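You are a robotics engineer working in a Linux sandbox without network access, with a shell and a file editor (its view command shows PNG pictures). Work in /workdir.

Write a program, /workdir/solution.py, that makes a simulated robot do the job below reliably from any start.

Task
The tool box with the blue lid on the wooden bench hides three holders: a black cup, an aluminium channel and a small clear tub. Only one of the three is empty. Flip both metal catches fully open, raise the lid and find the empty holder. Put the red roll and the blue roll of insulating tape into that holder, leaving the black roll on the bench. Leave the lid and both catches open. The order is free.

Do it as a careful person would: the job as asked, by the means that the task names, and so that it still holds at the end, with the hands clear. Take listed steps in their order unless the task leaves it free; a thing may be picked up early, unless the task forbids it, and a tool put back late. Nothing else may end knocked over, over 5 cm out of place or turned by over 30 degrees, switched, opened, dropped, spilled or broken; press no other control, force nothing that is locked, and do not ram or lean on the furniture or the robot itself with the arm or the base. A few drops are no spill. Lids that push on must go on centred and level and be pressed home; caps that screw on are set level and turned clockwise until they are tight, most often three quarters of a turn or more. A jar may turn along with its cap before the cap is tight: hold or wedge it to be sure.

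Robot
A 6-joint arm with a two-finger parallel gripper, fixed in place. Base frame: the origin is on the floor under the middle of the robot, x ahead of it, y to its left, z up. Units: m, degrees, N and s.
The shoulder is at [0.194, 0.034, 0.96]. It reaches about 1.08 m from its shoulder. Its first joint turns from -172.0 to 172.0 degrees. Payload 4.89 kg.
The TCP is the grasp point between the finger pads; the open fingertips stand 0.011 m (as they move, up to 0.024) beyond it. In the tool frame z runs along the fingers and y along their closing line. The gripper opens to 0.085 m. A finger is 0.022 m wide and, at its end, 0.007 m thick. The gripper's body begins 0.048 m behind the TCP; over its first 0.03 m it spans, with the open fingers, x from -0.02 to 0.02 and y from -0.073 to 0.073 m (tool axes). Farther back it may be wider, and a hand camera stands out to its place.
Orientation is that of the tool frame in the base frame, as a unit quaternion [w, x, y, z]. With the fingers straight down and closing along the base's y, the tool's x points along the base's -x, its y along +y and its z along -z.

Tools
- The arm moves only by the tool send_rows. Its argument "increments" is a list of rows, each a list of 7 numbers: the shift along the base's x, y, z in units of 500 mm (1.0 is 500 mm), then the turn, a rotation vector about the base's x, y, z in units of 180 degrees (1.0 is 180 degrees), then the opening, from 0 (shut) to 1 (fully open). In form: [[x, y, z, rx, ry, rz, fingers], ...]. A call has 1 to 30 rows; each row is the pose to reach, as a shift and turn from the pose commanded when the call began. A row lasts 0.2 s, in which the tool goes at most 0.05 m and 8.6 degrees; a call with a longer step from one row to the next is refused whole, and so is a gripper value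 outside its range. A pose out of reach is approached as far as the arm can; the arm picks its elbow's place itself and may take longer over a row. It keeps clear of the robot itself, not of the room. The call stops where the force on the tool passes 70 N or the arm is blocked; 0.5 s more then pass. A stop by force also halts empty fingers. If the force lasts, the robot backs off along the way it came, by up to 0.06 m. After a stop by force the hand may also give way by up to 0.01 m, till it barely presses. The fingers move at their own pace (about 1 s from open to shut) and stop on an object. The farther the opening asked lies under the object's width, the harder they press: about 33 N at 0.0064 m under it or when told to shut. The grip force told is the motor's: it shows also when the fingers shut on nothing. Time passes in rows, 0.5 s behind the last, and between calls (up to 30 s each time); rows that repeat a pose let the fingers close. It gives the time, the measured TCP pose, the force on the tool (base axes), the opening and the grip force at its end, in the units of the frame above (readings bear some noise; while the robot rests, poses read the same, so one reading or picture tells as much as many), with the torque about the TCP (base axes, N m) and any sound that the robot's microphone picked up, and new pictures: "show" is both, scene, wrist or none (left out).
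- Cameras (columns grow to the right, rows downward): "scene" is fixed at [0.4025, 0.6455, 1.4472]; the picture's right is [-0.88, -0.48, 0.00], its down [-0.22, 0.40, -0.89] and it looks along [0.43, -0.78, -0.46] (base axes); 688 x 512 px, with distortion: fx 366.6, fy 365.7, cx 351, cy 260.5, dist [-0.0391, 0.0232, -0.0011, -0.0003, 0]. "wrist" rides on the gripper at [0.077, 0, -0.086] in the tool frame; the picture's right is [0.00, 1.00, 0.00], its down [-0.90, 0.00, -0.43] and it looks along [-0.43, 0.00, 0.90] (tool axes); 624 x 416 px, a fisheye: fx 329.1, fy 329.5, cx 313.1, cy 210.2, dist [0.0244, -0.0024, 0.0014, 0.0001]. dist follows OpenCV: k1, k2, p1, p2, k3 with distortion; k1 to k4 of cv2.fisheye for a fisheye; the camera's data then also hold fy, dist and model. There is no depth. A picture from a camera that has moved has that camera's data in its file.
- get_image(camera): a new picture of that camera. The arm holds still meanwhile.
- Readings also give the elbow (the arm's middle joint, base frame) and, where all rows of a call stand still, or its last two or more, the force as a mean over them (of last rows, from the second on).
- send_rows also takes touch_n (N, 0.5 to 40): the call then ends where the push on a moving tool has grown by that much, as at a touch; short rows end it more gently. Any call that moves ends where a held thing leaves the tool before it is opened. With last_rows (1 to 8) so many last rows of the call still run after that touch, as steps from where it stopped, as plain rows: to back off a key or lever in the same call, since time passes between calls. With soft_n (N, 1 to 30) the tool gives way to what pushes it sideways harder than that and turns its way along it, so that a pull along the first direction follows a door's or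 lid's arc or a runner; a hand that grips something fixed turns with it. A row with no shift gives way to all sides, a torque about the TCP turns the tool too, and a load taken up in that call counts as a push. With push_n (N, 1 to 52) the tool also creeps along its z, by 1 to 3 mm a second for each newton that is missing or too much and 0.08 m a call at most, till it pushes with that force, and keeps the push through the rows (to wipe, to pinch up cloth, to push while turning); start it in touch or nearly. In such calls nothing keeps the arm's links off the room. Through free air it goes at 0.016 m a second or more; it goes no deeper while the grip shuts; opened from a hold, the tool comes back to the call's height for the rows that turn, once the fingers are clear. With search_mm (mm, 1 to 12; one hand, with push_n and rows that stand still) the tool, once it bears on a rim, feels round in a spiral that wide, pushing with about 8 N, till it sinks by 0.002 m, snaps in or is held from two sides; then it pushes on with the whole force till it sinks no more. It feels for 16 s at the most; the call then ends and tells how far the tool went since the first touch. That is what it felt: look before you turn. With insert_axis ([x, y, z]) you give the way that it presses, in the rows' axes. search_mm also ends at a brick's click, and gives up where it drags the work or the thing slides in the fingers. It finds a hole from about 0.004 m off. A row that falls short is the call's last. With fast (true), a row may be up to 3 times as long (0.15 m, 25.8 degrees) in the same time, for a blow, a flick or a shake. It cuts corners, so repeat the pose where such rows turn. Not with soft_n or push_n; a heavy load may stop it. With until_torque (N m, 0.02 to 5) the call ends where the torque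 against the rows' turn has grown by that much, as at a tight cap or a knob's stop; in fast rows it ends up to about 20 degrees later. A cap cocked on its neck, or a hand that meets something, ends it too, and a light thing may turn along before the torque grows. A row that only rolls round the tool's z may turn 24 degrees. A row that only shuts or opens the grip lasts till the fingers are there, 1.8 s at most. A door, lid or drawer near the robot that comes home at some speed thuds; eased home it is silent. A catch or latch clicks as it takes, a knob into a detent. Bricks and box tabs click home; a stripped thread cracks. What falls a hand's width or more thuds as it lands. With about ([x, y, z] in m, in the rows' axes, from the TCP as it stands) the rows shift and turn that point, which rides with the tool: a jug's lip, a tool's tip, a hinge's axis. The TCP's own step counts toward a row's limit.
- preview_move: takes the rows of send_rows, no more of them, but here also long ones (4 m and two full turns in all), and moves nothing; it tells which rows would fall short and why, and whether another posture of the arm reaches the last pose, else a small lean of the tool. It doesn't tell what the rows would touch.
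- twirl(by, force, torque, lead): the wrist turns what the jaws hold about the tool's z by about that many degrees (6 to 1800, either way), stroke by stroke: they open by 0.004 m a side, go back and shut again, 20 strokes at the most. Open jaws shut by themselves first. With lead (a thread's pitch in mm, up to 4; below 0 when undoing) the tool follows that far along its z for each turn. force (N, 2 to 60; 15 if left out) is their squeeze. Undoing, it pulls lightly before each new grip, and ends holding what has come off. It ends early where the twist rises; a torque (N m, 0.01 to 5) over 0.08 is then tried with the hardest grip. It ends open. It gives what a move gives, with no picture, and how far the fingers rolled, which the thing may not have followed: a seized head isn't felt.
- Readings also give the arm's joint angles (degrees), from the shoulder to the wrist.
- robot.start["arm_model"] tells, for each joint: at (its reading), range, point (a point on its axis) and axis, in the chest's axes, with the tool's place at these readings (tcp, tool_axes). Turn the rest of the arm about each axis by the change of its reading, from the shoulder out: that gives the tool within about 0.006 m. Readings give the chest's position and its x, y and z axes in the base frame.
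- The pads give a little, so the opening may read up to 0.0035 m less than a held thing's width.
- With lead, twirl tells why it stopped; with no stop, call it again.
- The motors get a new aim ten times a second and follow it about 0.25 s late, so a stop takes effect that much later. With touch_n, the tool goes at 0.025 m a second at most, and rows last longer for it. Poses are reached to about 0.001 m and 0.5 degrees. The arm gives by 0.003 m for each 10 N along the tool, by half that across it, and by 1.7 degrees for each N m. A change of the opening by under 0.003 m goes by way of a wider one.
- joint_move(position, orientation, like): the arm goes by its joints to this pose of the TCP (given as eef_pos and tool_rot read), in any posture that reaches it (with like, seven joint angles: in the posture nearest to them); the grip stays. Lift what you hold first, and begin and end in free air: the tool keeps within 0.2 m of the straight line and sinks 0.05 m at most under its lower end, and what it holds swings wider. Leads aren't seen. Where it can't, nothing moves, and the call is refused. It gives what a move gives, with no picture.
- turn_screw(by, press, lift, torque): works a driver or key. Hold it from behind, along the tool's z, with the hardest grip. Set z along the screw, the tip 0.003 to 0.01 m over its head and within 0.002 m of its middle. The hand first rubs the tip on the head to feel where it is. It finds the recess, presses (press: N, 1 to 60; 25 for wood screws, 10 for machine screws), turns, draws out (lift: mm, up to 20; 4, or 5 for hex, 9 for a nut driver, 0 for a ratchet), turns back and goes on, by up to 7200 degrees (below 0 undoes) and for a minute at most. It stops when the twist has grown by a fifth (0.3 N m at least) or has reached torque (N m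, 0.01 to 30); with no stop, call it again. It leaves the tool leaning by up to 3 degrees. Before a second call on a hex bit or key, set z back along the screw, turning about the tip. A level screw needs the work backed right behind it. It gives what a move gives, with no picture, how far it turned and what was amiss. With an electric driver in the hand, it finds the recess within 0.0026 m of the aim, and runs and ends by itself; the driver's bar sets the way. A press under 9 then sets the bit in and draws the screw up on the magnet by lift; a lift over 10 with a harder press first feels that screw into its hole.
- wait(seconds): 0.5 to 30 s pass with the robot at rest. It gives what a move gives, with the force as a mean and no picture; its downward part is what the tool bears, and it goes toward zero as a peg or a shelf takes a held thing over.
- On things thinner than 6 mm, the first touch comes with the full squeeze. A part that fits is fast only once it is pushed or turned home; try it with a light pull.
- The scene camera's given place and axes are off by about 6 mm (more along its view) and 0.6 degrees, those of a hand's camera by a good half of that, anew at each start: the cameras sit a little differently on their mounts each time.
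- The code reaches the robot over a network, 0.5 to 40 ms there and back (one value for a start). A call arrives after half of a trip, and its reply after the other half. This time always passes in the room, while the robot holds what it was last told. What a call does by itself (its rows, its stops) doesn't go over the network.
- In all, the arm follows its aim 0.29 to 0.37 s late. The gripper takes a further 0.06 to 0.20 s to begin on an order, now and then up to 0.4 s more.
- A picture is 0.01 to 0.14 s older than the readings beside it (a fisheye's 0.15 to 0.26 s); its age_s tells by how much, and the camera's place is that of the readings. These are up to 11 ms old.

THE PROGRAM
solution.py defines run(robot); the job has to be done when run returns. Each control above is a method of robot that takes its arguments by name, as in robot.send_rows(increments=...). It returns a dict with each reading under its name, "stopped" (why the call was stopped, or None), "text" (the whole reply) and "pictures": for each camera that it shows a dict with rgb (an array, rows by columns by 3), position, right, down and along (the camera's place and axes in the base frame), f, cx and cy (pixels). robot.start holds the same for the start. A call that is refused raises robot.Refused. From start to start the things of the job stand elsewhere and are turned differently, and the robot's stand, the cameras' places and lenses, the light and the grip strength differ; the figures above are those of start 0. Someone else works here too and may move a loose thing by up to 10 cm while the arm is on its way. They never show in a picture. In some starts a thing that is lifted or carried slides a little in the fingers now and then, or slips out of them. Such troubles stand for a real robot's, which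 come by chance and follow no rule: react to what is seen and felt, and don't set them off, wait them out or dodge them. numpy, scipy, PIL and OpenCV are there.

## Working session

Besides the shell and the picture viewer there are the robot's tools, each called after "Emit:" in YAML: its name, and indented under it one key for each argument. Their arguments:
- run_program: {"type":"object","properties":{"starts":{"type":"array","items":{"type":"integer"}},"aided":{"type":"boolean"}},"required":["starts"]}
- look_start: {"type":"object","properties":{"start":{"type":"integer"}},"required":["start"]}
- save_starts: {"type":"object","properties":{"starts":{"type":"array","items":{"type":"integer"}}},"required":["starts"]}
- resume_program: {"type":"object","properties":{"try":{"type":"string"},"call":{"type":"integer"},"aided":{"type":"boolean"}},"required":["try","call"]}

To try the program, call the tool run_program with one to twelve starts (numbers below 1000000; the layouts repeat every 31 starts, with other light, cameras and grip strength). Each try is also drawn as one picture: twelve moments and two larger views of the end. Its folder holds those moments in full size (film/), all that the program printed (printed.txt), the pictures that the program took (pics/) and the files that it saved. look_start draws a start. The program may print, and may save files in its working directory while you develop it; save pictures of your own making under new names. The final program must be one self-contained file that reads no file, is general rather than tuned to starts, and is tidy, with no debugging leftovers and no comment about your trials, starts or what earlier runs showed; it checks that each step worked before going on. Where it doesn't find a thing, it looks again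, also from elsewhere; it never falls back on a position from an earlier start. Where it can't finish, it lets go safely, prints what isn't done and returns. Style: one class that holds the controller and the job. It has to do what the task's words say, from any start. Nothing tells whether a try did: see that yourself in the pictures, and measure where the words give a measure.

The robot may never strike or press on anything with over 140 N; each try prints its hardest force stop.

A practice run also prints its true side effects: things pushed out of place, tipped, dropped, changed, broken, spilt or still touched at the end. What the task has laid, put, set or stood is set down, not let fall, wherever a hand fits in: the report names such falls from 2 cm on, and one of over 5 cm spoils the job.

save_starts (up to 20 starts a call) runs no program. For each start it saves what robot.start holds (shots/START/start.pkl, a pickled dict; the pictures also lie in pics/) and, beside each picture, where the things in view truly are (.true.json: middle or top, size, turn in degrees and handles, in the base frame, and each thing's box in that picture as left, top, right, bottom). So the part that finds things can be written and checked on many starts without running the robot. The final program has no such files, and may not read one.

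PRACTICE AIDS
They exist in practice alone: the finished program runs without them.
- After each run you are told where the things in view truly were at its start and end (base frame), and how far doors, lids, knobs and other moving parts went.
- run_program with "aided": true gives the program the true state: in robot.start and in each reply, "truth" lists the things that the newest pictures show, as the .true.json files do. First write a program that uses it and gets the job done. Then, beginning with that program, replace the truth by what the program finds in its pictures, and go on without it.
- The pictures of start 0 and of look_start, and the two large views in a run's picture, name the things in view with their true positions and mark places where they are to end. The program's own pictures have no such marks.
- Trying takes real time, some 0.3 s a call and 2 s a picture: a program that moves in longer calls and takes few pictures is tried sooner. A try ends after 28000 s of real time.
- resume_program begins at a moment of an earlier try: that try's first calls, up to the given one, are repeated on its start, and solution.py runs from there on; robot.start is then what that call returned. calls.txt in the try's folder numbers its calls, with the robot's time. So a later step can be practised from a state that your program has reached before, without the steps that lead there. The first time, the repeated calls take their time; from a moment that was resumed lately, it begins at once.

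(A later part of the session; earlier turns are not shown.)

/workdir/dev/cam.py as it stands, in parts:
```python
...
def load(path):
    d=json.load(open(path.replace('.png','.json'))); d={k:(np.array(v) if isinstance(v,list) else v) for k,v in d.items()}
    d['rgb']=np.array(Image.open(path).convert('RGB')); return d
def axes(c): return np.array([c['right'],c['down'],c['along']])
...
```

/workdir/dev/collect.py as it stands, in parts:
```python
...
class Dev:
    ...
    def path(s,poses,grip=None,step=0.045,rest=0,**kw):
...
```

View /workdir/v/m.png

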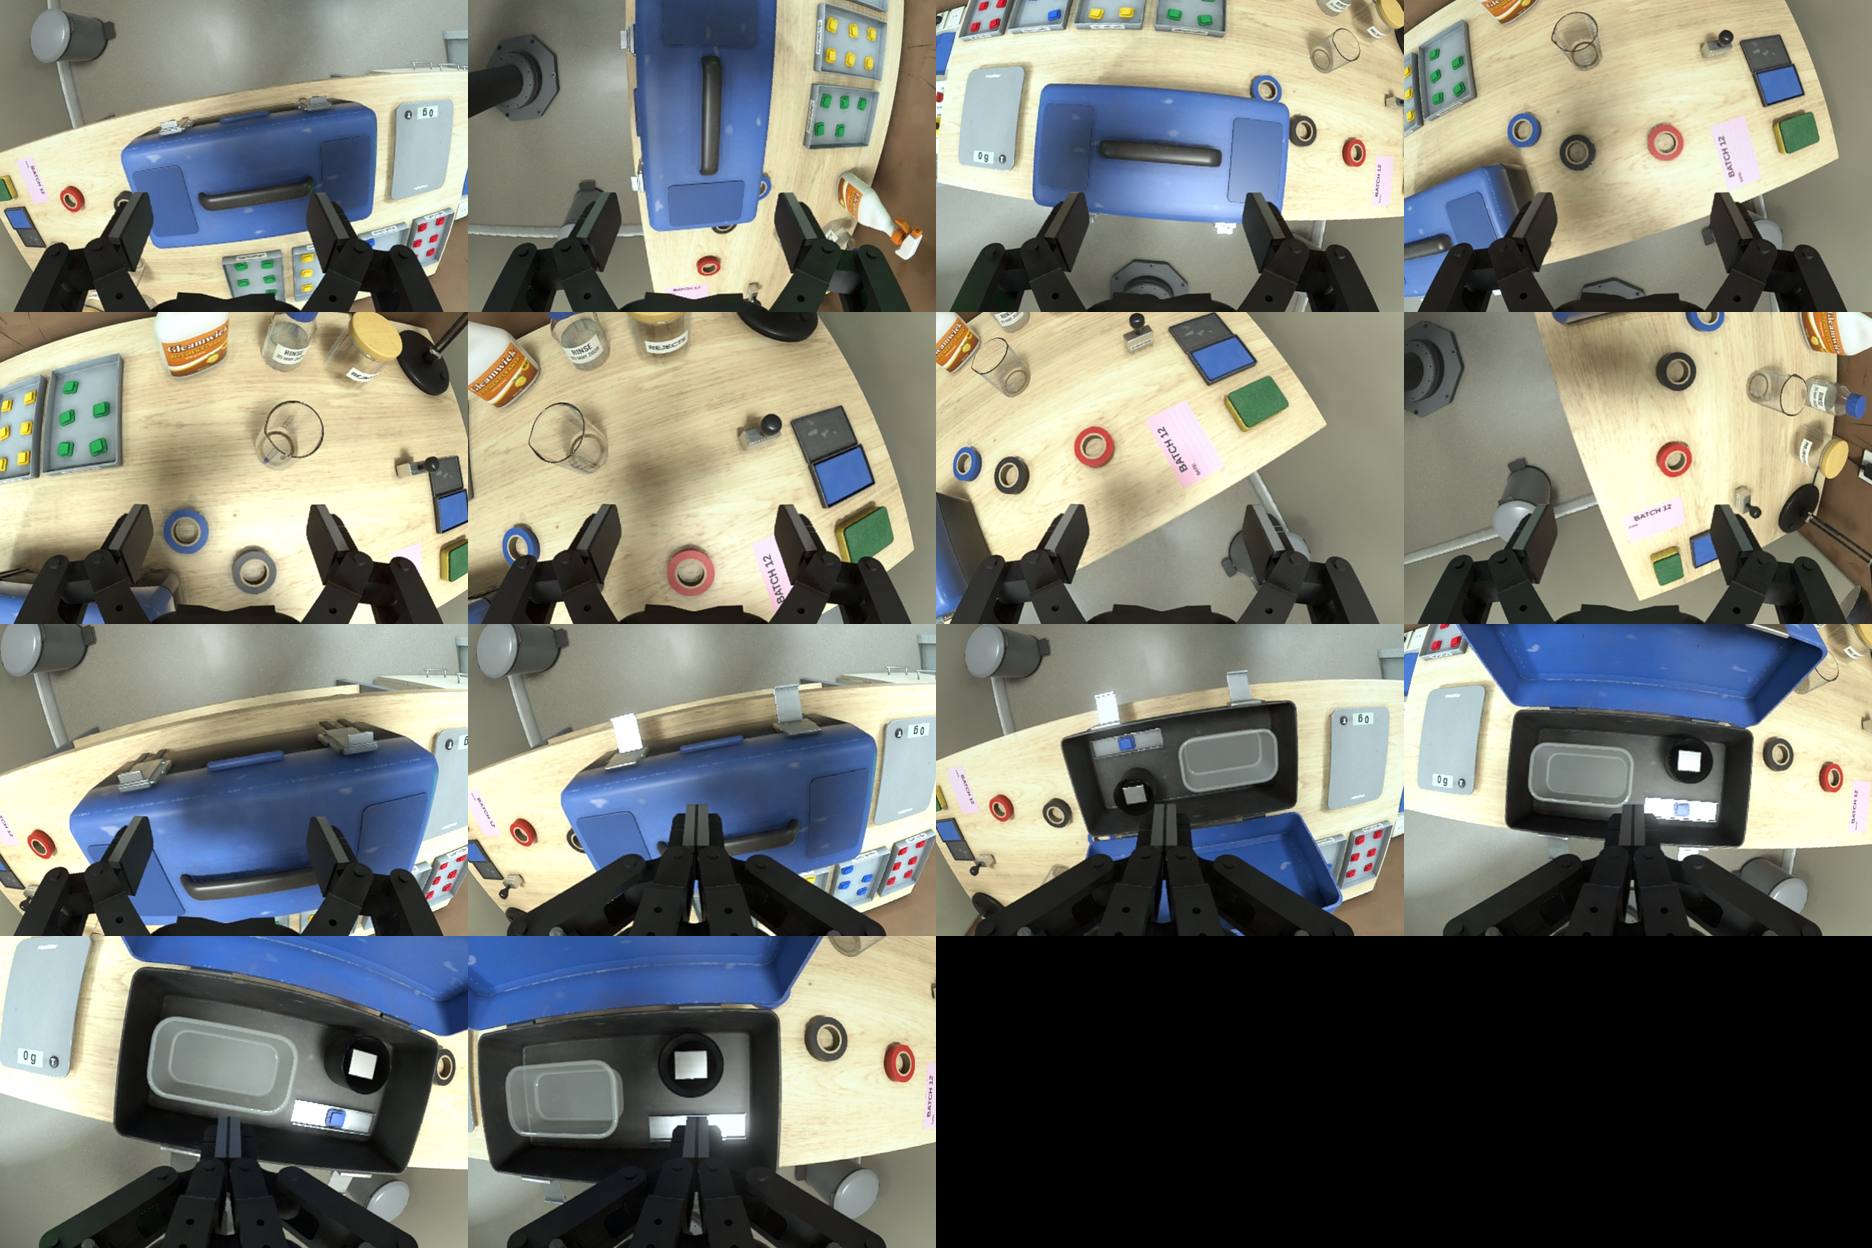

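View /workdir/v/m2.png

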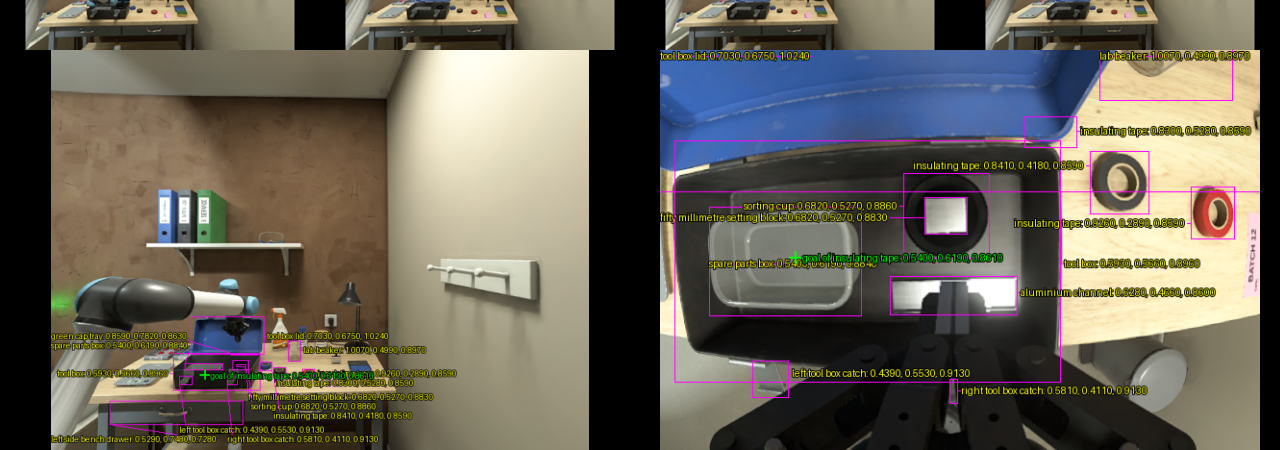

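```bash
cd /workdir; cat >> dev/collect.py <<'E'
_log=open('log.txt','w'); _p=print
def print(*a): _p(*a,file=_log,flush=True)
E
cp dev/collect.py solution.py
```

```text
(no output)
```

Emit:
run_program:
  starts: [31,2,3,11,13,20,22,24,26,29]
  aided: true

```text
start 31: the program ran to its end; ended at 93 s after 45 calls; force stops 0; side effects: none; picture: runs/008_start31/film.png
truly, at the start (base frame, m): left tool box catch middle [0.673, 0.031, 0.951], turned to 0.0 degrees (shut 0.0, open 100.0); right tool box catch middle [0.673, -0.171, 0.951], turned to 0.0 degrees (shut 0.0, open 100.0); tool box lid middle [0.767, -0.07, 0.986], turned to -0.0 degrees (shut 0.0, open 105.0); insulating tape middle [0.683, -0.546, 0.859], turned 174.0 degrees; insulating tape middle [0.951, -0.514, 0.859], turned -129.0 degrees
truly, at the end (base frame, m): left tool box catch middle [0.652, 0.03, 0.913], turned to 100.0 degrees (shut 0.0, open 100.0); right tool box catch middle [0.652, -0.171, 0.913], turned to 100.0 degrees (shut 0.0, open 100.0); tool box lid middle [0.925, -0.07, 1.024], turned to 105.0 degrees (shut 0.0, open 105.0); insulating tape middle [0.683, -0.546, 0.859], turned 174.0 degrees; spare parts box middle [0.77, 0.005, 0.884], turned -90.0 degrees; insulating tape middle [0.951, -0.514, 0.859], turned -129.0 degrees; fifty millimetre setting block middle [0.805, -0.16, 0.883], turned -90.0 degrees; sorting cup middle [0.805, -0.16, 0.886], turned -90.0 degrees; tool box middle [0.77, -0.07, 0.896], turned -90.0 degrees; blue plastic cap middle [0.725, -0.165, 0.861], turned -90.0 degrees; aluminium channel middle [0.725, -0.165, 0.86], turned -90.0 degrees; insulating tape middle [0.84, -0.35, 0.859], turned -90.0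 degrees; lab beaker middle [1.015, -0.41, 0.897], turned -90.0 degrees; yellow plastic cap middle [1.053, 0.027, 0.859], turned -91.0 degrees; green cap tray middle [1.11, -0.105, 0.863], turned -90.0 degrees; spray cleaner trigger middle [1.167, -0.266, 1.075], turned to -0.0 degrees (shut 0.0, open 20.0)
truly, parts that move: left tool box catch turns from 0 (shut) to 100 (open) degrees: 0 at the start, 0 to 100 on the way, 100 at the end; right tool box catch turns from 0 (shut) to 100 (open) degrees: 0 at the start, 0 to 100 on the way, 100 at the end; tool box lid turns from 0 (shut) to 105 (open) degrees: -0 at the start, -0 to 105 on the way, 105 at the end; spray cleaner trigger turns from 0 (shut) to 20 (open) degrees: -0 at the start, -0 to -0 on the way, -0 at the end; right side bench drawer slides from 0 (shut) to 415 (open) mm: 0 at the start, 0 to 0 on the way, 0 at the end; bench scale tare button slides from 0 (shut) to 2 (open) mm: -0 at the start, -0 to -0 on the way, -0 at the end; left side bench drawer slides from 0 (shut) to 415 (open) mm: 0 at the start, 0 to 0 on the way, 0 at the end

start 2: the program ran to its end; ended at 91 s after 45 calls; force stops 0; side effects: none; picture: runs/008_start2/film.png
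truly, at the start (base frame, m): left tool box catch middle [0.623, 0.381, 0.951], turned to 0.0 degrees (shut 0.0, open 100.0); right tool box catch middle [0.623, 0.179, 0.951], turned to 0.0 degrees (shut 0.0, open 100.0); tool box lid middle [0.717, 0.28, 0.986], turned to -0.0 degrees (shut 0.0, open 105.0); insulating tape middle [0.88, -0.02, 0.859], turned 79.0 degrees; insulating tape middle [0.864, -0.187, 0.859], turned -21.0 degrees
truly, at the end (base frame, m): left tool box catch middle [0.602, 0.381, 0.913], turned to 100.0 degrees (shut 0.0, open 100.0); right tool box catch middle [0.602, 0.179, 0.913], turned to 100.0 degrees (shut 0.0, open 100.0); tool box lid middle [0.875, 0.28, 1.024], turned to 105.0 degrees (shut 0.0, open 105.0); insulating tape middle [0.88, -0.02, 0.859], turned 79.0 degrees; spare parts box middle [0.72, 0.355, 0.884], turned -90.0 degrees; insulating tape middle [0.864, -0.187, 0.859], turned -21.0 degrees; fifty millimetre setting block middle [0.755, 0.19, 0.883], turned -90.0 degrees; sorting cup middle [0.755, 0.19, 0.886], turned -90.0 degrees; blue plastic cap middle [0.675, 0.185, 0.861], turned -90.0 degrees; aluminium channel middle [0.674, 0.185, 0.86], turned -90.0 degrees; tool box middle [0.72, 0.28, 0.896], turned -90.0 degrees; insulating tape middle [0.79, 0.0, 0.859], turned -90.0 degrees; green plastic cap middle [0.999, 0.215, 0.859], turned -77.0 degrees; lab beaker middle [0.965, -0.06, 0.897], turned -90.0 degrees; green plastic cap middle [1.062, 0.211, 0.859], turned -87.0 degrees; green cap tray middle [1.06, 0.245, 0.863], turned -90.0 degrees
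truly, parts that move: left tool box catch turns from 0 (shut) to 100 (open) degrees: 0 at the start, 0 to 100 on the way, 100 at the end; right tool box catch turns from 0 (shut) to 100 (open) degrees: 0 at the start, 0 to 100 on the way, 100 at the end; tool box lid turns from 0 (shut) to 105 (open) degrees: -0 at the start, -0 to 105 on the way, 105 at the end; bench scale tare button slides from 0 (shut) to 2 (open) mm: -0 at the start, -0 to -0 on the way, -0 at the end; spray cleaner trigger turns from 0 (shut) to 20 (open) degrees: -0 at the start, -0 to -0 on the way, -0 at the end; right side bench drawer slides from 0 (shut) to 415 (open) mm: 0 at the start, 0 to 0 on the way, 0 at the end; left side bench drawer slides from 0 (shut) to 415 (open) mm: 0 at the start, 0 to 0 on the way, 0 at the end

start 3: the program ran to its end; ended at 93 s after 45 calls; force stops 0; side effects: none; picture: runs/008_start3/film.png
truly, at the start (base frame, m): left tool box catch middle [0.454, 0.498, 0.951], turned to 0.0 degrees (shut 0.0, open 100.0); right tool box catch middle [0.597, 0.355, 0.951], turned to 0.0 degrees (shut 0.0, open 100.0); tool box lid middle [0.592, 0.493, 0.986], turned to -0.0 degrees (shut 0.0, open 105.0); insulating tape middle [0.954, 0.205, 0.859], turned -18.0 degrees; insulating tape middle [0.925, 0.312, 0.859], turned 158.0 degrees
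truly, at the end (base frame, m): left tool box catch middle [0.44, 0.484, 0.913], turned to 100.0 degrees (shut 0.0, open 100.0); right tool box catch middle [0.583, 0.341, 0.913], turned to 100.0 degrees (shut 0.0, open 100.0); tool box lid middle [0.704, 0.606, 1.024], turned to 105.0 degrees (shut 0.0, open 105.0); insulating tape middle [0.954, 0.205, 0.859], turned -18.0 degrees; spare parts box middle [0.542, 0.549, 0.884], turned -45.0 degrees; insulating tape middle [0.925, 0.312, 0.859], turned 158.0 degrees; fifty millimetre setting block middle [0.683, 0.457, 0.883], turned -45.0 degrees; sorting cup middle [0.683, 0.457, 0.886], turned -45.0 degrees; tool box middle [0.595, 0.496, 0.896], turned -45.0 degrees; blue plastic cap middle [0.63, 0.397, 0.861], turned -45.0 degrees; aluminium channel middle [0.63, 0.397, 0.86], turned -45.0 degrees; insulating tape middle [0.841, 0.347, 0.859], turned -45.0 degrees; lab beaker middle [1.007, 0.428, 0.897], turned -45.0 degrees; green cap tray middle [0.859, 0.711, 0.863], turned -45.0 degrees; spray cleaner trigger middle [1.013, 0.638, 1.075], turned to -0.0 degrees (shut 0.0, open 20.0); left side bench drawer middle [0.529, 0.677, 0.728], slid to 0.0 (shut 0.0, open 0.415)
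truly, parts that move: left tool box catch turns from 0 (shut) to 100 (open) degrees: 0 at the start, 0 to 100 on the way, 100 at the end; right tool box catch turns from 0 (shut) to 100 (open) degrees: 0 at the start, 0 to 100 on the way, 100 at the end; tool box lid turns from 0 (shut) to 105 (open) degrees: -0 at the start, -0 to 105 on the way, 105 at the end; spray cleaner trigger turns from 0 (shut) to 20 (open) degrees: -0 at the start, -0 to -0 on the way, -0 at the end; right side bench drawer slides from 0 (shut) to 415 (open) mm: 0 at the start, 0 to 0 on the way, 0 at the end; bench scale tare button slides from 0 (shut) to 2 (open) mm: -0 at the start, -0 to -0 on the way, -0 at the end; left side bench drawer slides from 0 (shut) to 415 (open) mm: 0 at the start, 0 to 0 on the way, 0 at the end

start 11: the program ran to its end; ended at 95 s after 45 calls; force stops 0; side effects: none; picture: runs/008_start11/film.png
truly, at the start (base frame, m): left tool box catch middle [0.454, 0.568, 0.951], turned to 0.0 degrees (shut 0.0, open 100.0); right tool box catch middle [0.597, 0.426, 0.951], turned to 0.0 degrees (shut 0.0, open 100.0); tool box lid middle [0.592, 0.564, 0.986], turned to -0.0 degrees (shut 0.0, open 105.0); insulating tape middle [0.841, 0.23, 0.859], turned 136.0 degrees; insulating tape middle [1.027, 0.341, 0.859], turned 64.0 degrees
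truly, at the end (base frame, m): left tool box catch middle [0.441, 0.555, 0.913], turned to 100.0 degrees (shut 0.0, open 100.0); right tool box catch middle [0.583, 0.413, 0.913], turned to 100.0 degrees (shut 0.0, open 100.0); tool box lid middle [0.705, 0.677, 1.024], turned to 105.0 degrees (shut 0.0, open 105.0); insulating tape middle [0.841, 0.23, 0.859], turned 136.0 degrees; spare parts box middle [0.543, 0.621, 0.884], turned -45.0 degrees; insulating tape middle [1.027, 0.341, 0.859], turned 64.0 degrees; fifty millimetre setting block middle [0.684, 0.529, 0.883], turned -45.0 degrees; sorting cup middle [0.684, 0.529, 0.886], turned -45.0 degrees; tool box middle [0.596, 0.568, 0.896], turned -45.0 degrees; blue plastic cap middle [0.631, 0.469, 0.861], turned -45.0 degrees; aluminium channel middle [0.63, 0.468, 0.86], turned -45.0 degrees; insulating tape middle [0.841, 0.417, 0.859], turned -45.0 degrees; lab beaker middle [1.008, 0.499, 0.897], turned -45.0 degrees; green cap tray middle [0.859, 0.781, 0.863], turned -45.0 degrees; spray cleaner trigger middle [1.013, 0.708, 1.075], turned to -0.0 degrees (shut 0.0, open 20.0); left side bench drawer middle [0.53, 0.747, 0.728], slid to 0.0 (shut 0.0, open 0.415)
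truly, parts that move: left tool box catch turns from 0 (shut) to 100 (open) degrees: 0 at the start, 0 to 100 on the way, 100 at the end; right tool box catch turns from 0 (shut) to 100 (open) degrees: 0 at the start, 0 to 100 on the way, 100 at the end; tool box lid turns from 0 (shut) to 105 (open) degrees: -0 at the start, -0 to 105 on the way, 105 at the end; spray cleaner trigger turns from 0 (shut) to 20 (open) degrees: -0 at the start, -0 to -0 on the way, -0 at the end; right side bench drawer slides from 0 (shut) to 415 (open) mm: 0 at the start, 0 to 0 on the way, 0 at the end; left side bench drawer slides from 0 (shut) to 415 (open) mm: 0 at the start, 0 to 0 on the way, 0 at the end; bench scale tare button slides from 0 (shut) to 2 (open) mm: -0 at the start, -0 to -0 on the way, -0 at the end

start 13: the program ran to its end; ended at 94 s after 45 calls; force stops 0; side effects: none; picture: runs/008_start13/film.png
truly, at the start (base frame, m): left tool box catch middle [0.489, 0.533, 0.951], turned to 0.0 degrees (shut 0.0, open 100.0); right tool box catch middle [0.632, 0.391, 0.951], turned to 0.0 degrees (shut 0.0, open 100.0); tool box lid middle [0.627, 0.529, 0.986], turned to -0.0 degrees (shut 0.0, open 105.0); insulating tape middle [0.825, 0.217, 0.859], turned 176.0 degrees; insulating tape middle [0.998, 0.372, 0.859], turned -30.0 degrees
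truly, at the end (base frame, m): left tool box catch middle [0.475, 0.52, 0.913], turned to 100.0 degrees (shut 0.0, open 100.0); right tool box catch middle [0.617, 0.377, 0.913], turned to 100.0 degrees (shut 0.0, open 100.0); tool box lid middle [0.74, 0.641, 1.024], turned to 105.0 degrees (shut 0.0, open 105.0); insulating tape middle [0.825, 0.217, 0.859], turned 176.0 degrees; spare parts box middle [0.577, 0.585, 0.884], turned -45.0 degrees; insulating tape middle [0.998, 0.372, 0.859], turned -30.0 degrees; fifty millimetre setting block middle [0.718, 0.492, 0.883], turned -45.0 degrees; sorting cup middle [0.718, 0.492, 0.886], turned -45.0 degrees; tool box middle [0.63, 0.532, 0.896], turned -45.0 degrees; blue plastic cap middle [0.664, 0.432, 0.861], turned -45.0 degrees; aluminium channel middle [0.664, 0.432, 0.86], turned -45.0 degrees; insulating tape middle [0.877, 0.382, 0.859], turned -45.0 degrees; lab beaker middle [1.043, 0.464, 0.897], turned -45.0 degrees; yellow plastic cap middle [0.761, 0.799, 0.859], turned -46.0 degrees; green cap tray middle [0.894, 0.746, 0.863], turned -45.0 degrees; spray cleaner trigger middle [1.048, 0.674, 1.075], turned to -0.0 degrees (shut 0.0, open 20.0)
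truly, parts that move: left tool box catch turns from 0 (shut) to 100 (open) degrees: 0 at the start, 0 to 100 on the way, 100 at the end; right tool box catch turns from 0 (shut) to 100 (open) degrees: 0 at the start, 0 to 100 on the way, 100 at the end; tool box lid turns from 0 (shut) to 105 (open) degrees: -0 at the start, -0 to 105 on the way, 105 at the end; spray cleaner trigger turns from 0 (shut) to 20 (open) degrees: -0 at the start, -0 to -0 on the way, -0 at the end; right side bench drawer slides from 0 (shut) to 415 (open) mm: 0 at the start, 0 to 0 on the way, 0 at the end; left side bench drawer slides from 0 (shut) to 415 (open) mm: 0 at the start, 0 to 0 on the way, 0 at the end; bench scale tare button slides from 0 (shut) to 2 (open) mm: -0 at the start, -0 to -0 on the way, -0 at the end

start 20: the program ran to its end; ended at 94 s after 45 calls; force stops 0; side effects: none; picture: runs/008_start20/film.png
truly, at the start (base frame, m): left tool box catch middle [0.419, 0.533, 0.951], turned to 0.0 degrees (shut 0.0, open 100.0); right tool box catch middle [0.561, 0.39, 0.951], turned to 0.0 degrees (shut 0.0, open 100.0); tool box lid middle [0.557, 0.528, 0.986], turned to -0.0 degrees (shut 0.0, open 105.0); insulating tape middle [0.701, 0.287, 0.859], turned -144.0 degrees; insulating tape middle [1.008, 0.346, 0.859], turned -65.0 degrees
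truly, at the end (base frame, m): left tool box catch middle [0.406, 0.521, 0.913], turned to 100.0 degrees (shut 0.0, open 100.0); right tool box catch middle [0.548, 0.378, 0.913], turned to 100.0 degrees (shut 0.0, open 100.0); tool box lid middle [0.67, 0.642, 1.024], turned to 105.0 degrees (shut 0.0, open 105.0); insulating tape middle [0.701, 0.287, 0.859], turned -144.0 degrees; spare parts box middle [0.508, 0.586, 0.884], turned -45.0 degrees; insulating tape middle [1.008, 0.346, 0.859], turned -65.0 degrees; fifty millimetre setting block middle [0.649, 0.494, 0.883], turned -45.0 degrees; sorting cup middle [0.649, 0.494, 0.886], turned -45.0 degrees; tool box middle [0.561, 0.533, 0.896], turned -45.0 degrees; blue plastic cap middle [0.595, 0.433, 0.861], turned -45.0 degrees; aluminium channel middle [0.595, 0.433, 0.86], turned -45.0 degrees; insulating tape middle [0.806, 0.382, 0.859], turned -45.0 degrees; lab beaker middle [0.972, 0.463, 0.897], turned -45.0 degrees; green cap tray middle [0.824, 0.746, 0.863], turned -45.0 degrees; left side bench drawer middle [0.494, 0.712, 0.728], slid to 0.0 (shut 0.0, open 0.415)
truly, parts that move: left tool box catch turns from 0 (shut) to 100 (open) degrees: 0 at the start, 0 to 100 on the way, 100 at the end; right tool box catch turns from 0 (shut) to 100 (open) degrees: 0 at the start, 0 to 100 on the way, 100 at the end; tool box lid turns from 0 (shut) to 105 (open) degrees: -0 at the start, -0 to 105 on the way, 105 at the end; spray cleaner trigger turns from 0 (shut) to 20 (open) degrees: -0 at the start, -0 to -0 on the way, -0 at the end; right side bench drawer slides from 0 (shut) to 415 (open) mm: 0 at the start, 0 to 0 on the way, 0 at the end; left side bench drawer slides from 0 (shut) to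 415 (open) mm: 0 at the start, 0 to 0 on the way, 0 at the end; bench scale tare button slides from 0 (shut) to 2 (open) mm: -0 at the start, -0 to -0 on the way, -0 at the end

start 22: the program ran to its end; ended at 95 s after 45 calls; force stops 0; side effects: none; picture: runs/008_start22/film.png
truly, at the start (base frame, m): left tool box catch middle [0.573, 0.431, 0.951], turned to 0.0 degrees (shut 0.0, open 100.0); right tool box catch middle [0.573, 0.229, 0.951], turned to 0.0 degrees (shut 0.0, open 100.0); tool box lid middle [0.667, 0.33, 0.986], turned to -0.0 degrees (shut 0.0, open 105.0); insulating tape middle [0.826, 0.083, 0.859], turned 80.0 degrees; insulating tape middle [0.893, -0.123, 0.859], turned -48.0 degrees
truly, at the end (base frame, m): left tool box catch middle [0.552, 0.431, 0.913], turned to 100.0 degrees (shut 0.0, open 100.0); right tool box catch middle [0.553, 0.229, 0.913], turned to 100.0 degrees (shut 0.0, open 100.0); tool box lid middle [0.826, 0.331, 1.024], turned to 105.0 degrees (shut 0.0, open 105.0); insulating tape middle [0.826, 0.083, 0.859], turned 80.0 degrees; spare parts box middle [0.67, 0.405, 0.884], turned -90.0 degrees; insulating tape middle [0.893, -0.123, 0.859], turned -48.0 degrees; fifty millimetre setting block middle [0.706, 0.24, 0.883], turned -90.0 degrees; sorting cup middle [0.706, 0.24, 0.886], turned -90.0 degrees; blue plastic cap middle [0.625, 0.235, 0.861], turned -90.0 degrees; aluminium channel middle [0.624, 0.235, 0.86], turned -90.0 degrees; tool box middle [0.671, 0.33, 0.896], turned -90.0 degrees; insulating tape middle [0.74, 0.05, 0.859], turned -90.0 degrees; green plastic cap middle [0.949, 0.265, 0.859], turned -77.0 degrees; lab beaker middle [0.915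, -0.01, 0.897], turned -90.0 degrees; green plastic cap middle [1.012, 0.261, 0.859], turned -87.0 degrees; green cap tray middle [1.01, 0.295, 0.863], turned -90.0 degrees
truly, parts that move: left tool box catch turns from 0 (shut) to 100 (open) degrees: 0 at the start, 0 to 100 on the way, 100 at the end; right tool box catch turns from 0 (shut) to 100 (open) degrees: 0 at the start, 0 to 100 on the way, 100 at the end; tool box lid turns from 0 (shut) to 105 (open) degrees: -0 at the start, -0 to 105 on the way, 105 at the end; bench scale tare button slides from 0 (shut) to 2 (open) mm: -0 at the start, -0 to -0 on the way, -0 at the end; spray cleaner trigger turns from 0 (shut) to 20 (open) degrees: -0 at the start, -0 to -0 on the way, -0 at the end; right side bench drawer slides from 0 (shut) to 415 (open) mm: 0 at the start, 0 to 0 on the way, 0 at the end; left side bench drawer slides from 0 (shut) to 415 (open) mm: 0 at the start, 0 to 0 on the way, 0 at the end

start 24: the program ran to its end; ended at 93 s after 45 calls; force stops 0; side effects: none; picture: runs/008_start24/film.png
truly, at the start (base frame, m): left tool box catch middle [0.454, 0.498, 0.951], turned to 0.0 degrees (shut 0.0, open 100.0); right tool box catch middle [0.597, 0.355, 0.951], turned to 0.0 degrees (shut 0.0, open 100.0); tool box lid middle [0.592, 0.493, 0.986], turned to -0.0 degrees (shut 0.0, open 105.0); insulating tape middle [0.88, 0.441, 0.859], turned -111.0 degrees; insulating tape middle [0.772, 0.207, 0.859], turned 38.0 degrees
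truly, at the end (base frame, m): left tool box catch middle [0.441, 0.485, 0.913], turned to 100.0 degrees (shut 0.0, open 100.0); right tool box catch middle [0.583, 0.343, 0.913], turned to 100.0 degrees (shut 0.0, open 100.0); tool box lid middle [0.705, 0.607, 1.024], turned to 105.0 degrees (shut 0.0, open 105.0); insulating tape middle [0.88, 0.441, 0.859], turned -111.0 degrees; spare parts box middle [0.543, 0.55, 0.884], turned -45.0 degrees; insulating tape middle [0.772, 0.207, 0.859], turned 38.0 degrees; fifty millimetre setting block middle [0.684, 0.458, 0.883], turned -45.0 degrees; sorting cup middle [0.684, 0.458, 0.886], turned -45.0 degrees; tool box middle [0.596, 0.497, 0.896], turned -45.0 degrees; blue plastic cap middle [0.631, 0.398, 0.861], turned -45.0 degrees; aluminium channel middle [0.63, 0.398, 0.86], turned -45.0 degrees; insulating tape middle [0.841, 0.347, 0.859], turned -45.0 degrees; lab beaker middle [1.007, 0.428, 0.897], turned -45.0 degrees; green cap tray middle [0.859, 0.711, 0.863], turned -45.0 degrees; spray cleaner trigger middle [1.013, 0.638, 1.075], turned to -0.0 degrees (shut 0.0, open 20.0); left side bench drawer middle [0.529, 0.677, 0.728], slid to 0.0 (shut 0.0, open 0.415)
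truly, parts that move: left tool box catch turns from 0 (shut) to 100 (open) degrees: 0 at the start, 0 to 100 on the way, 100 at the end; right tool box catch turns from 0 (shut) to 100 (open) degrees: 0 at the start, 0 to 100 on the way, 100 at the end; tool box lid turns from 0 (shut) to 105 (open) degrees: -0 at the start, -0 to 105 on the way, 105 at the end; spray cleaner trigger turns from 0 (shut) to 20 (open) degrees: -0 at the start, -0 to -0 on the way, -0 at the end; right side bench drawer slides from 0 (shut) to 415 (open) mm: 0 at the start, 0 to 0 on the way, 0 at the end; left side bench drawer slides from 0 (shut) to 415 (open) mm: 0 at the start, 0 to 0 on the way, 0 at the end; bench scale tare button slides from 0 (shut) to 2 (open) mm: -0 at the start, -0 to -0 on the way, -0 at the end

start 26: the program ran to its end; ended at 94 s after 45 calls; force stops 0; side effects: none; picture: runs/008_start26/film.png
truly, at the start (base frame, m): left tool box catch middle [0.573, 0.431, 0.951], turned to 0.0 degrees (shut 0.0, open 100.0); right tool box catch middle [0.573, 0.229, 0.951], turned to 0.0 degrees (shut 0.0, open 100.0); tool box lid middle [0.667, 0.33, 0.986], turned to -0.0 degrees (shut 0.0, open 105.0); insulating tape middle [0.643, -0.038, 0.859], turned 154.0 degrees; insulating tape middle [0.867, -0.144, 0.859], turned -60.0 degrees
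truly, at the end (base frame, m): left tool box catch middle [0.552, 0.431, 0.913], turned to 100.0 degrees (shut 0.0, open 100.0); right tool box catch middle [0.551, 0.229, 0.913], turned to 100.0 degrees (shut 0.0, open 100.0); tool box lid middle [0.825, 0.33, 1.024], turned to 105.0 degrees (shut 0.0, open 105.0); insulating tape middle [0.643, -0.038, 0.859], turned 154.0 degrees; spare parts box middle [0.67, 0.405, 0.884], turned -90.0 degrees; insulating tape middle [0.867, -0.144, 0.859], turned -60.0 degrees; fifty millimetre setting block middle [0.705, 0.24, 0.883], turned -90.0 degrees; sorting cup middle [0.705, 0.24, 0.886], turned -90.0 degrees; blue plastic cap middle [0.624, 0.235, 0.861], turned -90.0 degrees; aluminium channel middle [0.624, 0.235, 0.86], turned -90.0 degrees; tool box middle [0.67, 0.33, 0.896], turned -90.0 degrees; insulating tape middle [0.74, 0.05, 0.859], turned -90.0 degrees; lab beaker middle [0.915, -0.01, 0.897], turned -90.0 degrees; spray cleaner trigger middle [1.067, 0.134, 1.075], turned to -0.0 degrees (shut 0.0, open 20.0); yellow plastic cap middle [0.95, 0.491, 0.859], turned -101.0 degrees; left side bench drawer middle [0.753, 0.504, 0.728], slid to 0.0 (shut 0.0, open 0.415)
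truly, parts that move: left tool box catch turns from 0 (shut) to 100 (open) degrees: 0 at the start, 0 to 100 on the way, 100 at the end; right tool box catch turns from 0 (shut) to 100 (open) degrees: 0 at the start, 0 to 100 on the way, 100 at the end; tool box lid turns from 0 (shut) to 105 (open) degrees: -0 at the start, -0 to 105 on the way, 105 at the end; bench scale tare button slides from 0 (shut) to 2 (open) mm: -0 at the start, -0 to -0 on the way, -0 at the end; spray cleaner trigger turns from 0 (shut) to 20 (open) degrees: -0 at the start, -0 to -0 on the way, -0 at the end; right side bench drawer slides from 0 (shut) to 415 (open) mm: 0 at the start, 0 to 0 on the way, 0 at the end; left side bench drawer slides from 0 (shut) to 415 (open) mm: 0 at the start, 0 to 0 on the way, 0 at the end

start 29: the program ran to its end; ended at 93 s after 45 calls; force stops 0; side effects: none; picture: runs/008_start29/film.png
truly, at the start (base frame, m): left tool box catch middle [0.419, 0.533, 0.951], turned to 0.0 degrees (shut 0.0, open 100.0); right tool box catch middle [0.561, 0.39, 0.951], turned to 0.0 degrees (shut 0.0, open 100.0); tool box lid middle [0.557, 0.528, 0.986], turned to -0.0 degrees (shut 0.0, open 105.0); insulating tape middle [0.677, 0.305, 0.859], turned 0.0 degrees; insulating tape middle [0.856, 0.247, 0.859], turned -175.0 degrees
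truly, at the end (base frame, m): left tool box catch middle [0.404, 0.519, 0.913], turned to 100.0 degrees (shut 0.0, open 100.0); right tool box catch middle [0.546, 0.376, 0.913], turned to 100.0 degrees (shut 0.0, open 100.0); tool box lid middle [0.669, 0.64, 1.024], turned to 105.0 degrees (shut 0.0, open 105.0); insulating tape middle [0.677, 0.305, 0.859], turned 0.0 degrees; spare parts box middle [0.506, 0.584, 0.884], turned -45.0 degrees; insulating tape middle [0.856, 0.247, 0.859], turned -175.0 degrees; fifty millimetre setting block middle [0.647, 0.492, 0.883], turned -45.0 degrees; sorting cup middle [0.647, 0.492, 0.886], turned -45.0 degrees; tool box middle [0.559, 0.531, 0.896], turned -45.0 degrees; aluminium channel middle [0.594, 0.431, 0.86], turned -45.0 degrees; insulating tape middle [0.806, 0.382, 0.859], turned -45.0 degrees; lab beaker middle [0.972, 0.463, 0.897], turned -45.0 degrees; green cap tray middle [0.824, 0.746, 0.863], turned -45.0 degrees; left side bench drawer middle [0.494, 0.712, 0.728], slid to 0.0 (shut 0.0, open 0.415)
truly, parts that move: left tool box catch turns from 0 (shut) to 100 (open) degrees: 0 at the start, 0 to 100 on the way, 100 at the end; right tool box catch turns from 0 (shut) to 100 (open) degrees: 0 at the start, 0 to 100 on the way, 100 at the end; tool box lid turns from 0 (shut) to 105 (open) degrees: -0 at the start, -0 to 105 on the way, 105 at the end; spray cleaner trigger turns from 0 (shut) to 20 (open) degrees: -0 at the start, -0 to -0 on the way, -0 at the end; right side bench drawer slides from 0 (shut) to 415 (open) mm: 0 at the start, 0 to 0 on the way, 0 at the end; left side bench drawer slides from 0 (shut) to 415 (open) mm: 0 at the start, 0 to 0 on the way, 0 at the end; bench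 scale tare button slides from 0 (shut) to 2 (open) mm: -0 at the start, -0 to -0 on the way, -0 at the end
```

```bash
cd /workdir
cat > dev/vis.py <<'E'
import numpy as np, cv2, pickle, glob
from scipy.spatial.transform import Rotation
from scipy.optimize import least_squares
from scipy import ndimage
from PIL import Image
import sys; sys.path.insert(0,'/workdir/dev')
from cam import *
np.set_printoptions(suppress=True,precision=4,linewidth=200)
def datasets():
    out={}
    for f in sorted(glob.glob('/workdir/runs/00[78]_*/data.pkl')):
        out[int(f.split('start')[1].split('/')[0])]={t:(c,tr,p,R) for t,c,tr,p,R in pickle.load(open(f,'rb'))}
    return out
def lidtruth(tr):
    l=[t for t in tr if t['name']=='tool box lid'][0]; return np.array([*l['pivot'][:2],np.arctan2(-l['axis'][0],l['axis'][1])])
def chroma(rgb):
    r,g,b=cv2.GaussianBlur(rgb.astype(np.float32),(0,0),0.8).transpose(2,0,1)
    return np.minimum((b-r)/(b+r+20),1.6*(b-g)/(b+g+20)),(r-g-0.8*np.maximum(g-b,0)-np.maximum(b-g,0))/(r+g+20)
def outline(rgb,mask,every=3):
    c=max(cv2.findContours(mask.astype(np.uint8),cv2.RETR_EXTERNAL,cv2.CHAIN_APPROX_NONE)[0],key=len)[:,0].astype(float)
    t=ndimage.gaussian_filter1d(c,3,axis=0,order=1,mode='wrap'); n=np.c_[-t[:,1],t[:,0]]; n/=np.linalg.norm(n,axis=1,keepdims=True)+1e-9
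    c,n=c[::every],n[::every]
    h,w=mask.shape; ok=(c>5).all(1)&(c<[w-6,h-6]).all(1); c,n=c[ok],n[ok]
    s=np.arange(-3,3.1,.5); q=(c[:,None]+n[:,None]*(s[:,None]+.5)).astype(np.float32)
    prof=cv2.remap(rgb.astype(np.float32),q[...,0],q[...,1],cv2.INTER_LINEAR)
    d=prof[:,0]-prof[:,-1]; f=np.clip(np.einsum('nsk,nk->ns',prof-prof[:,-1:],d)/((d*d).sum(1)[:,None]+1),0,1)
    off=np.trapezoid(f,s)-2.5
    return c+n*off[:,None],prof[:,-1]
E
cat > /tmp/a.py <<'E'
import sys; sys.path.insert(0,'dev')
from vis import *
D=datasets(); rows=[]
for s in (10,2,13,26,29):
    row=[]
    for t in ('boxA','boxC','areaC','openB'):
        c=D[s][t][0]; b,r=chroma(c['rgb']); im=c['rgb'].copy()
        for m,col in ((b>0.14,(0,255,0)),(r>0.17,(255,255,0))):
            cv2.drawContours(im,cv2.findContours(m.astype(np.uint8),cv2.RETR_LIST,cv2.CHAIN_APPROX_NONE)[0],-1,col,1)
        row.append(im)
    rows.append(np.hstack(row))
Image.fromarray(np.vstack(rows)).resize((1872,1560),Image.LANCZOS).save('v/m.png')
E
python3 /tmp/a.py
```

```text
(no output)
```

View /workdir/v/m.png

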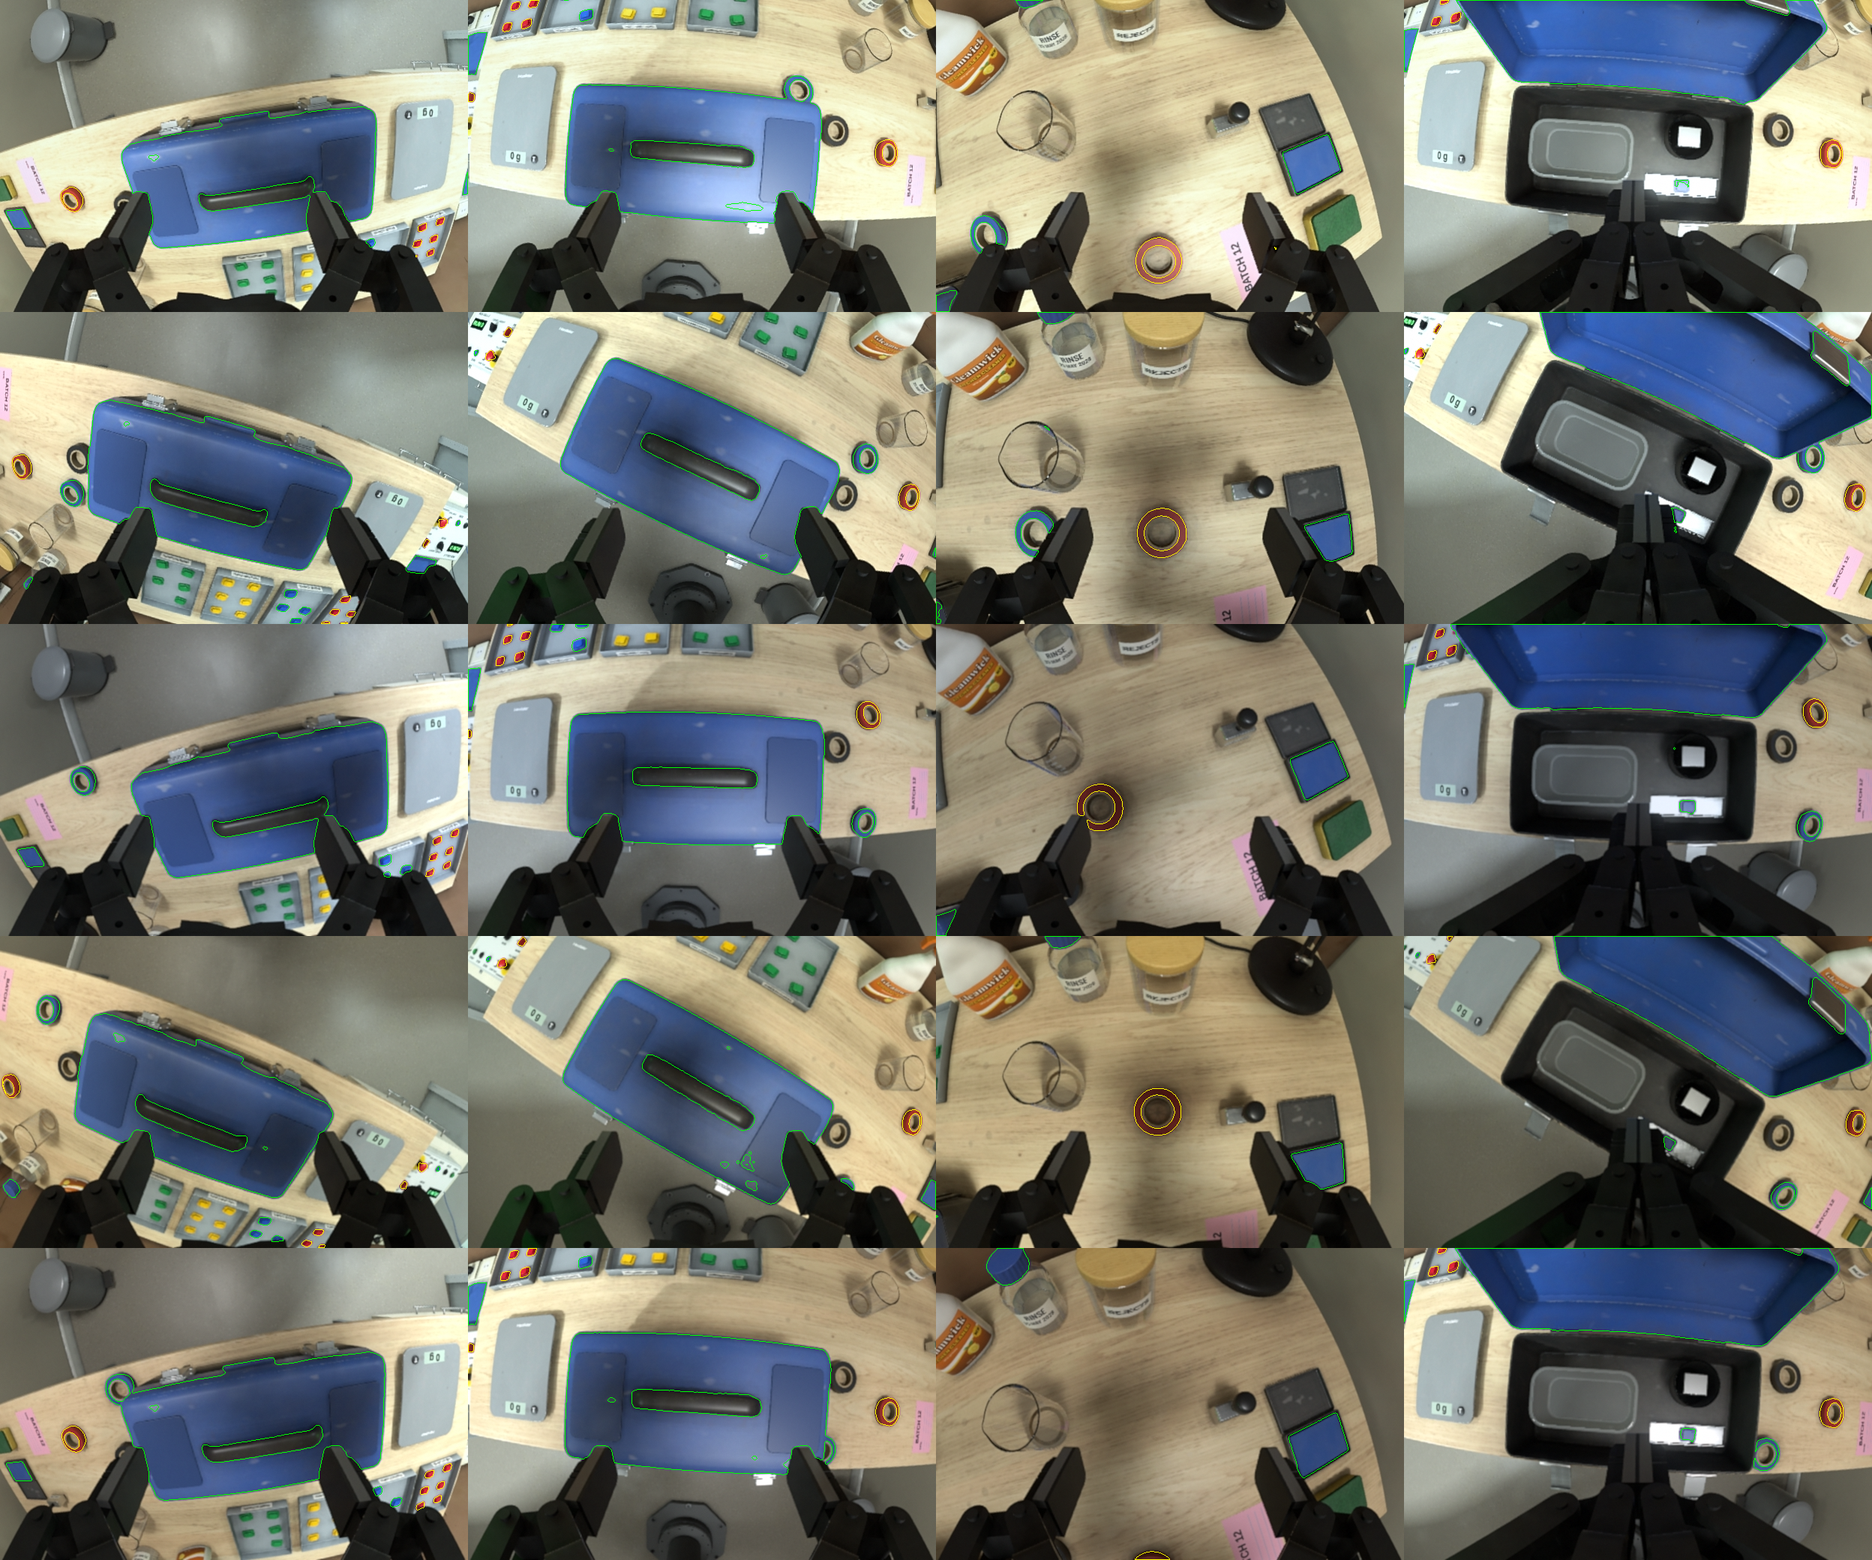

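```bash
cd /workdir; cat >> dev/vis.py <<'E'
def biggest(mask):
    n,lab,st,_=cv2.connectedComponentsWithStats(mask.astype(np.uint8)); return lab==1+np.argmax(st[1:,4])
def corrected(c,m):
    A=axes(c); A2=Rotation.from_rotvec(m[3:]).as_matrix().T@A
    return dict(c,position=c['position']+m[:3]@A,right=A2[0],down=A2[1],along=A2[2])
def camrays(c,px): return ray(c,px)@axes(c).T
def miss(o,d,slices):
    z,a,b,r=slices.T; t=(z-o[2])/d[:,2:3]
    x=np.abs(o[0]+t*d[:,:1])-a+r; y=np.abs(o[1]+t*d[:,1:2])-b+r
    return (np.hypot(np.maximum(x,0),np.maximum(y,0))+np.minimum(np.maximum(x,y),0)-r).min(1)
def lidslices(a,b,rc,draft,H,rho):
    t=np.radians([0,20,35,50,65,80]); z=np.r_[0,H-rho+rho*np.sin(t)]; ins=draft*z+np.r_[0,rho*(1-np.cos(t))]
    return np.c_[z+0.944,a-ins,b-ins,np.full(len(z),rc)]
def lidres(obs,pose,m,sl,u0):
    out=[]; Q=Rotation.from_euler('z',pose[2]).as_matrix()
    for c,d in obs:
        c=corrected(c,m); o=(c['position']-[pose[0],pose[1],0])@Q-[u0,0,0]; out.append(miss(o,d@axes(c)@Q,sl))
    return np.concatenate(out)
E
cat > /tmp/b.py <<'E'
import sys,time; sys.path.insert(0,'dev')
from vis import *
D=datasets(); O={}
for s in D:
    O[s]=[]
    for t in ('boxA','boxB','boxC','boxD','areaA'):
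        c=D[s][t][0]; px,out=outline(c['rgb'],biggest(chroma(c['rgb'])[0]>0.14),5); O[s].append((c,camrays(c,px)))
S=list(D); T={s:lidtruth(D[s]['start'][1]) for s in S}
def f(x):
    sl=lidslices(*x[:6]); r=[]
    for i,s in enumerate(S):
        m=x[7+6*i:13+6*i]; r+=[lidres(O[s],T[s],m,sl,x[6]),m*[.1,.1,.1,.05,.05,.05]]
    return np.concatenate(r)
x=np.r_[0.086,0.172,0.014,0.03,0.056,0.012,-0.09,np.zeros(6*len(S))]
for sc in (0.003,0.0008):
    r=least_squares(f,x,loss='cauchy',f_scale=sc,x_scale=0.01,max_nfev=25); x=r.x
print(x[:7],np.median(np.abs(r.fun))); M=x[7:].reshape(-1,6); print(M*[1e3,1e3,1e3,57.3,57.3,57.3])
pickle.dump((x[:7],dict(zip(S,M))),open('dev/lidfit.pkl','wb'))
sl=lidslices(*x[:6])
for sel in ([0],[0,2],[0,1,2],[0,1,2,3]):
    E=[];EM=[]
    for i,s in enumerate(S):
        ob=[O[s][k] for k in sel]; y=np.r_[T[s]+[.01,-.01,.03],np.zeros(6)]
        for sc in (0.005,0.0008):
            y=least_squares(lambda y:np.r_[lidres(ob,y[:3],y[3:],sl,x[6]),y[3:]*[.3,.3,.3,.15,.15,.15]],y,loss='cauchy',f_scale=sc,x_scale=0.01).x
        E.append((y[:3]-T[s])*[1e3,1e3,57.3]); EM.append((y[3:]-M[i])*[1e3,1e3,1e3,57.3,57.3,57.3])
    print(sel,np.abs(E).max(0),np.abs(EM).max(0))
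E
time python3 /tmp/b.py
```

```text
[ 0.0872  0.1781  0.0128  0.0068  0.0407  0.0185 -0.0876] 0.0015049823759369172
[[ 0.0379 -3.7896 11.085  -0.2425  0.5921 -0.2117]
 [ 1.047  -6.5347 17.5966 -0.3742 -0.3102 -0.1119]
 [ 1.5256 -8.6606 21.0106 -0.3953  0.1796  0.3508]
 [-1.9149 -0.6397 16.1864  0.1921  0.1735 -0.5594]
 [-3.8387 -3.6021 25.6419 -0.3969 -0.1087 -0.0955]
 [-0.4322 -6.7969 20.7272 -0.6368 -0.3169  0.5962]
 [-1.7282 -1.4174 24.4094 -0.2565  0.403   0.    ]
 [ 0.298  -3.0579 23.3072 -0.6997 -0.1803  0.1889]
 [ 0.9356 -4.5498 15.9082 -0.2647 -0.0628 -0.081 ]
 [ 1.4439 -5.5479 25.622  -0.5365 -0.085   0.0768]
 [ 2.6328 -4.8384 24.9004 -0.0604 -0.0519 -0.0587]
 [-0.8376 -9.2175 18.1259 -0.1709  0.0825  0.5733]]
[0] [7.9611 5.2318 0.5248] [3.8448 9.09   3.1201 0.4138 0.6234 0.5337]
[0, 2] [2.3372 2.86   0.3535] [4.5558 2.9744 1.1812 0.4278 0.585  0.4156]
[0, 1, 2] [2.4397 4.4969 1.5909] [4.2451 2.805  1.3296 0.3864 0.632  1.4191]
[0, 1, 2, 3] [2.9249 4.1467 1.2206] [4.0289 1.7609 1.2515 0.3272 0.5352 1.0616]
real	0m56.804s
user	1m4.721s
sys	0m0.749s
```

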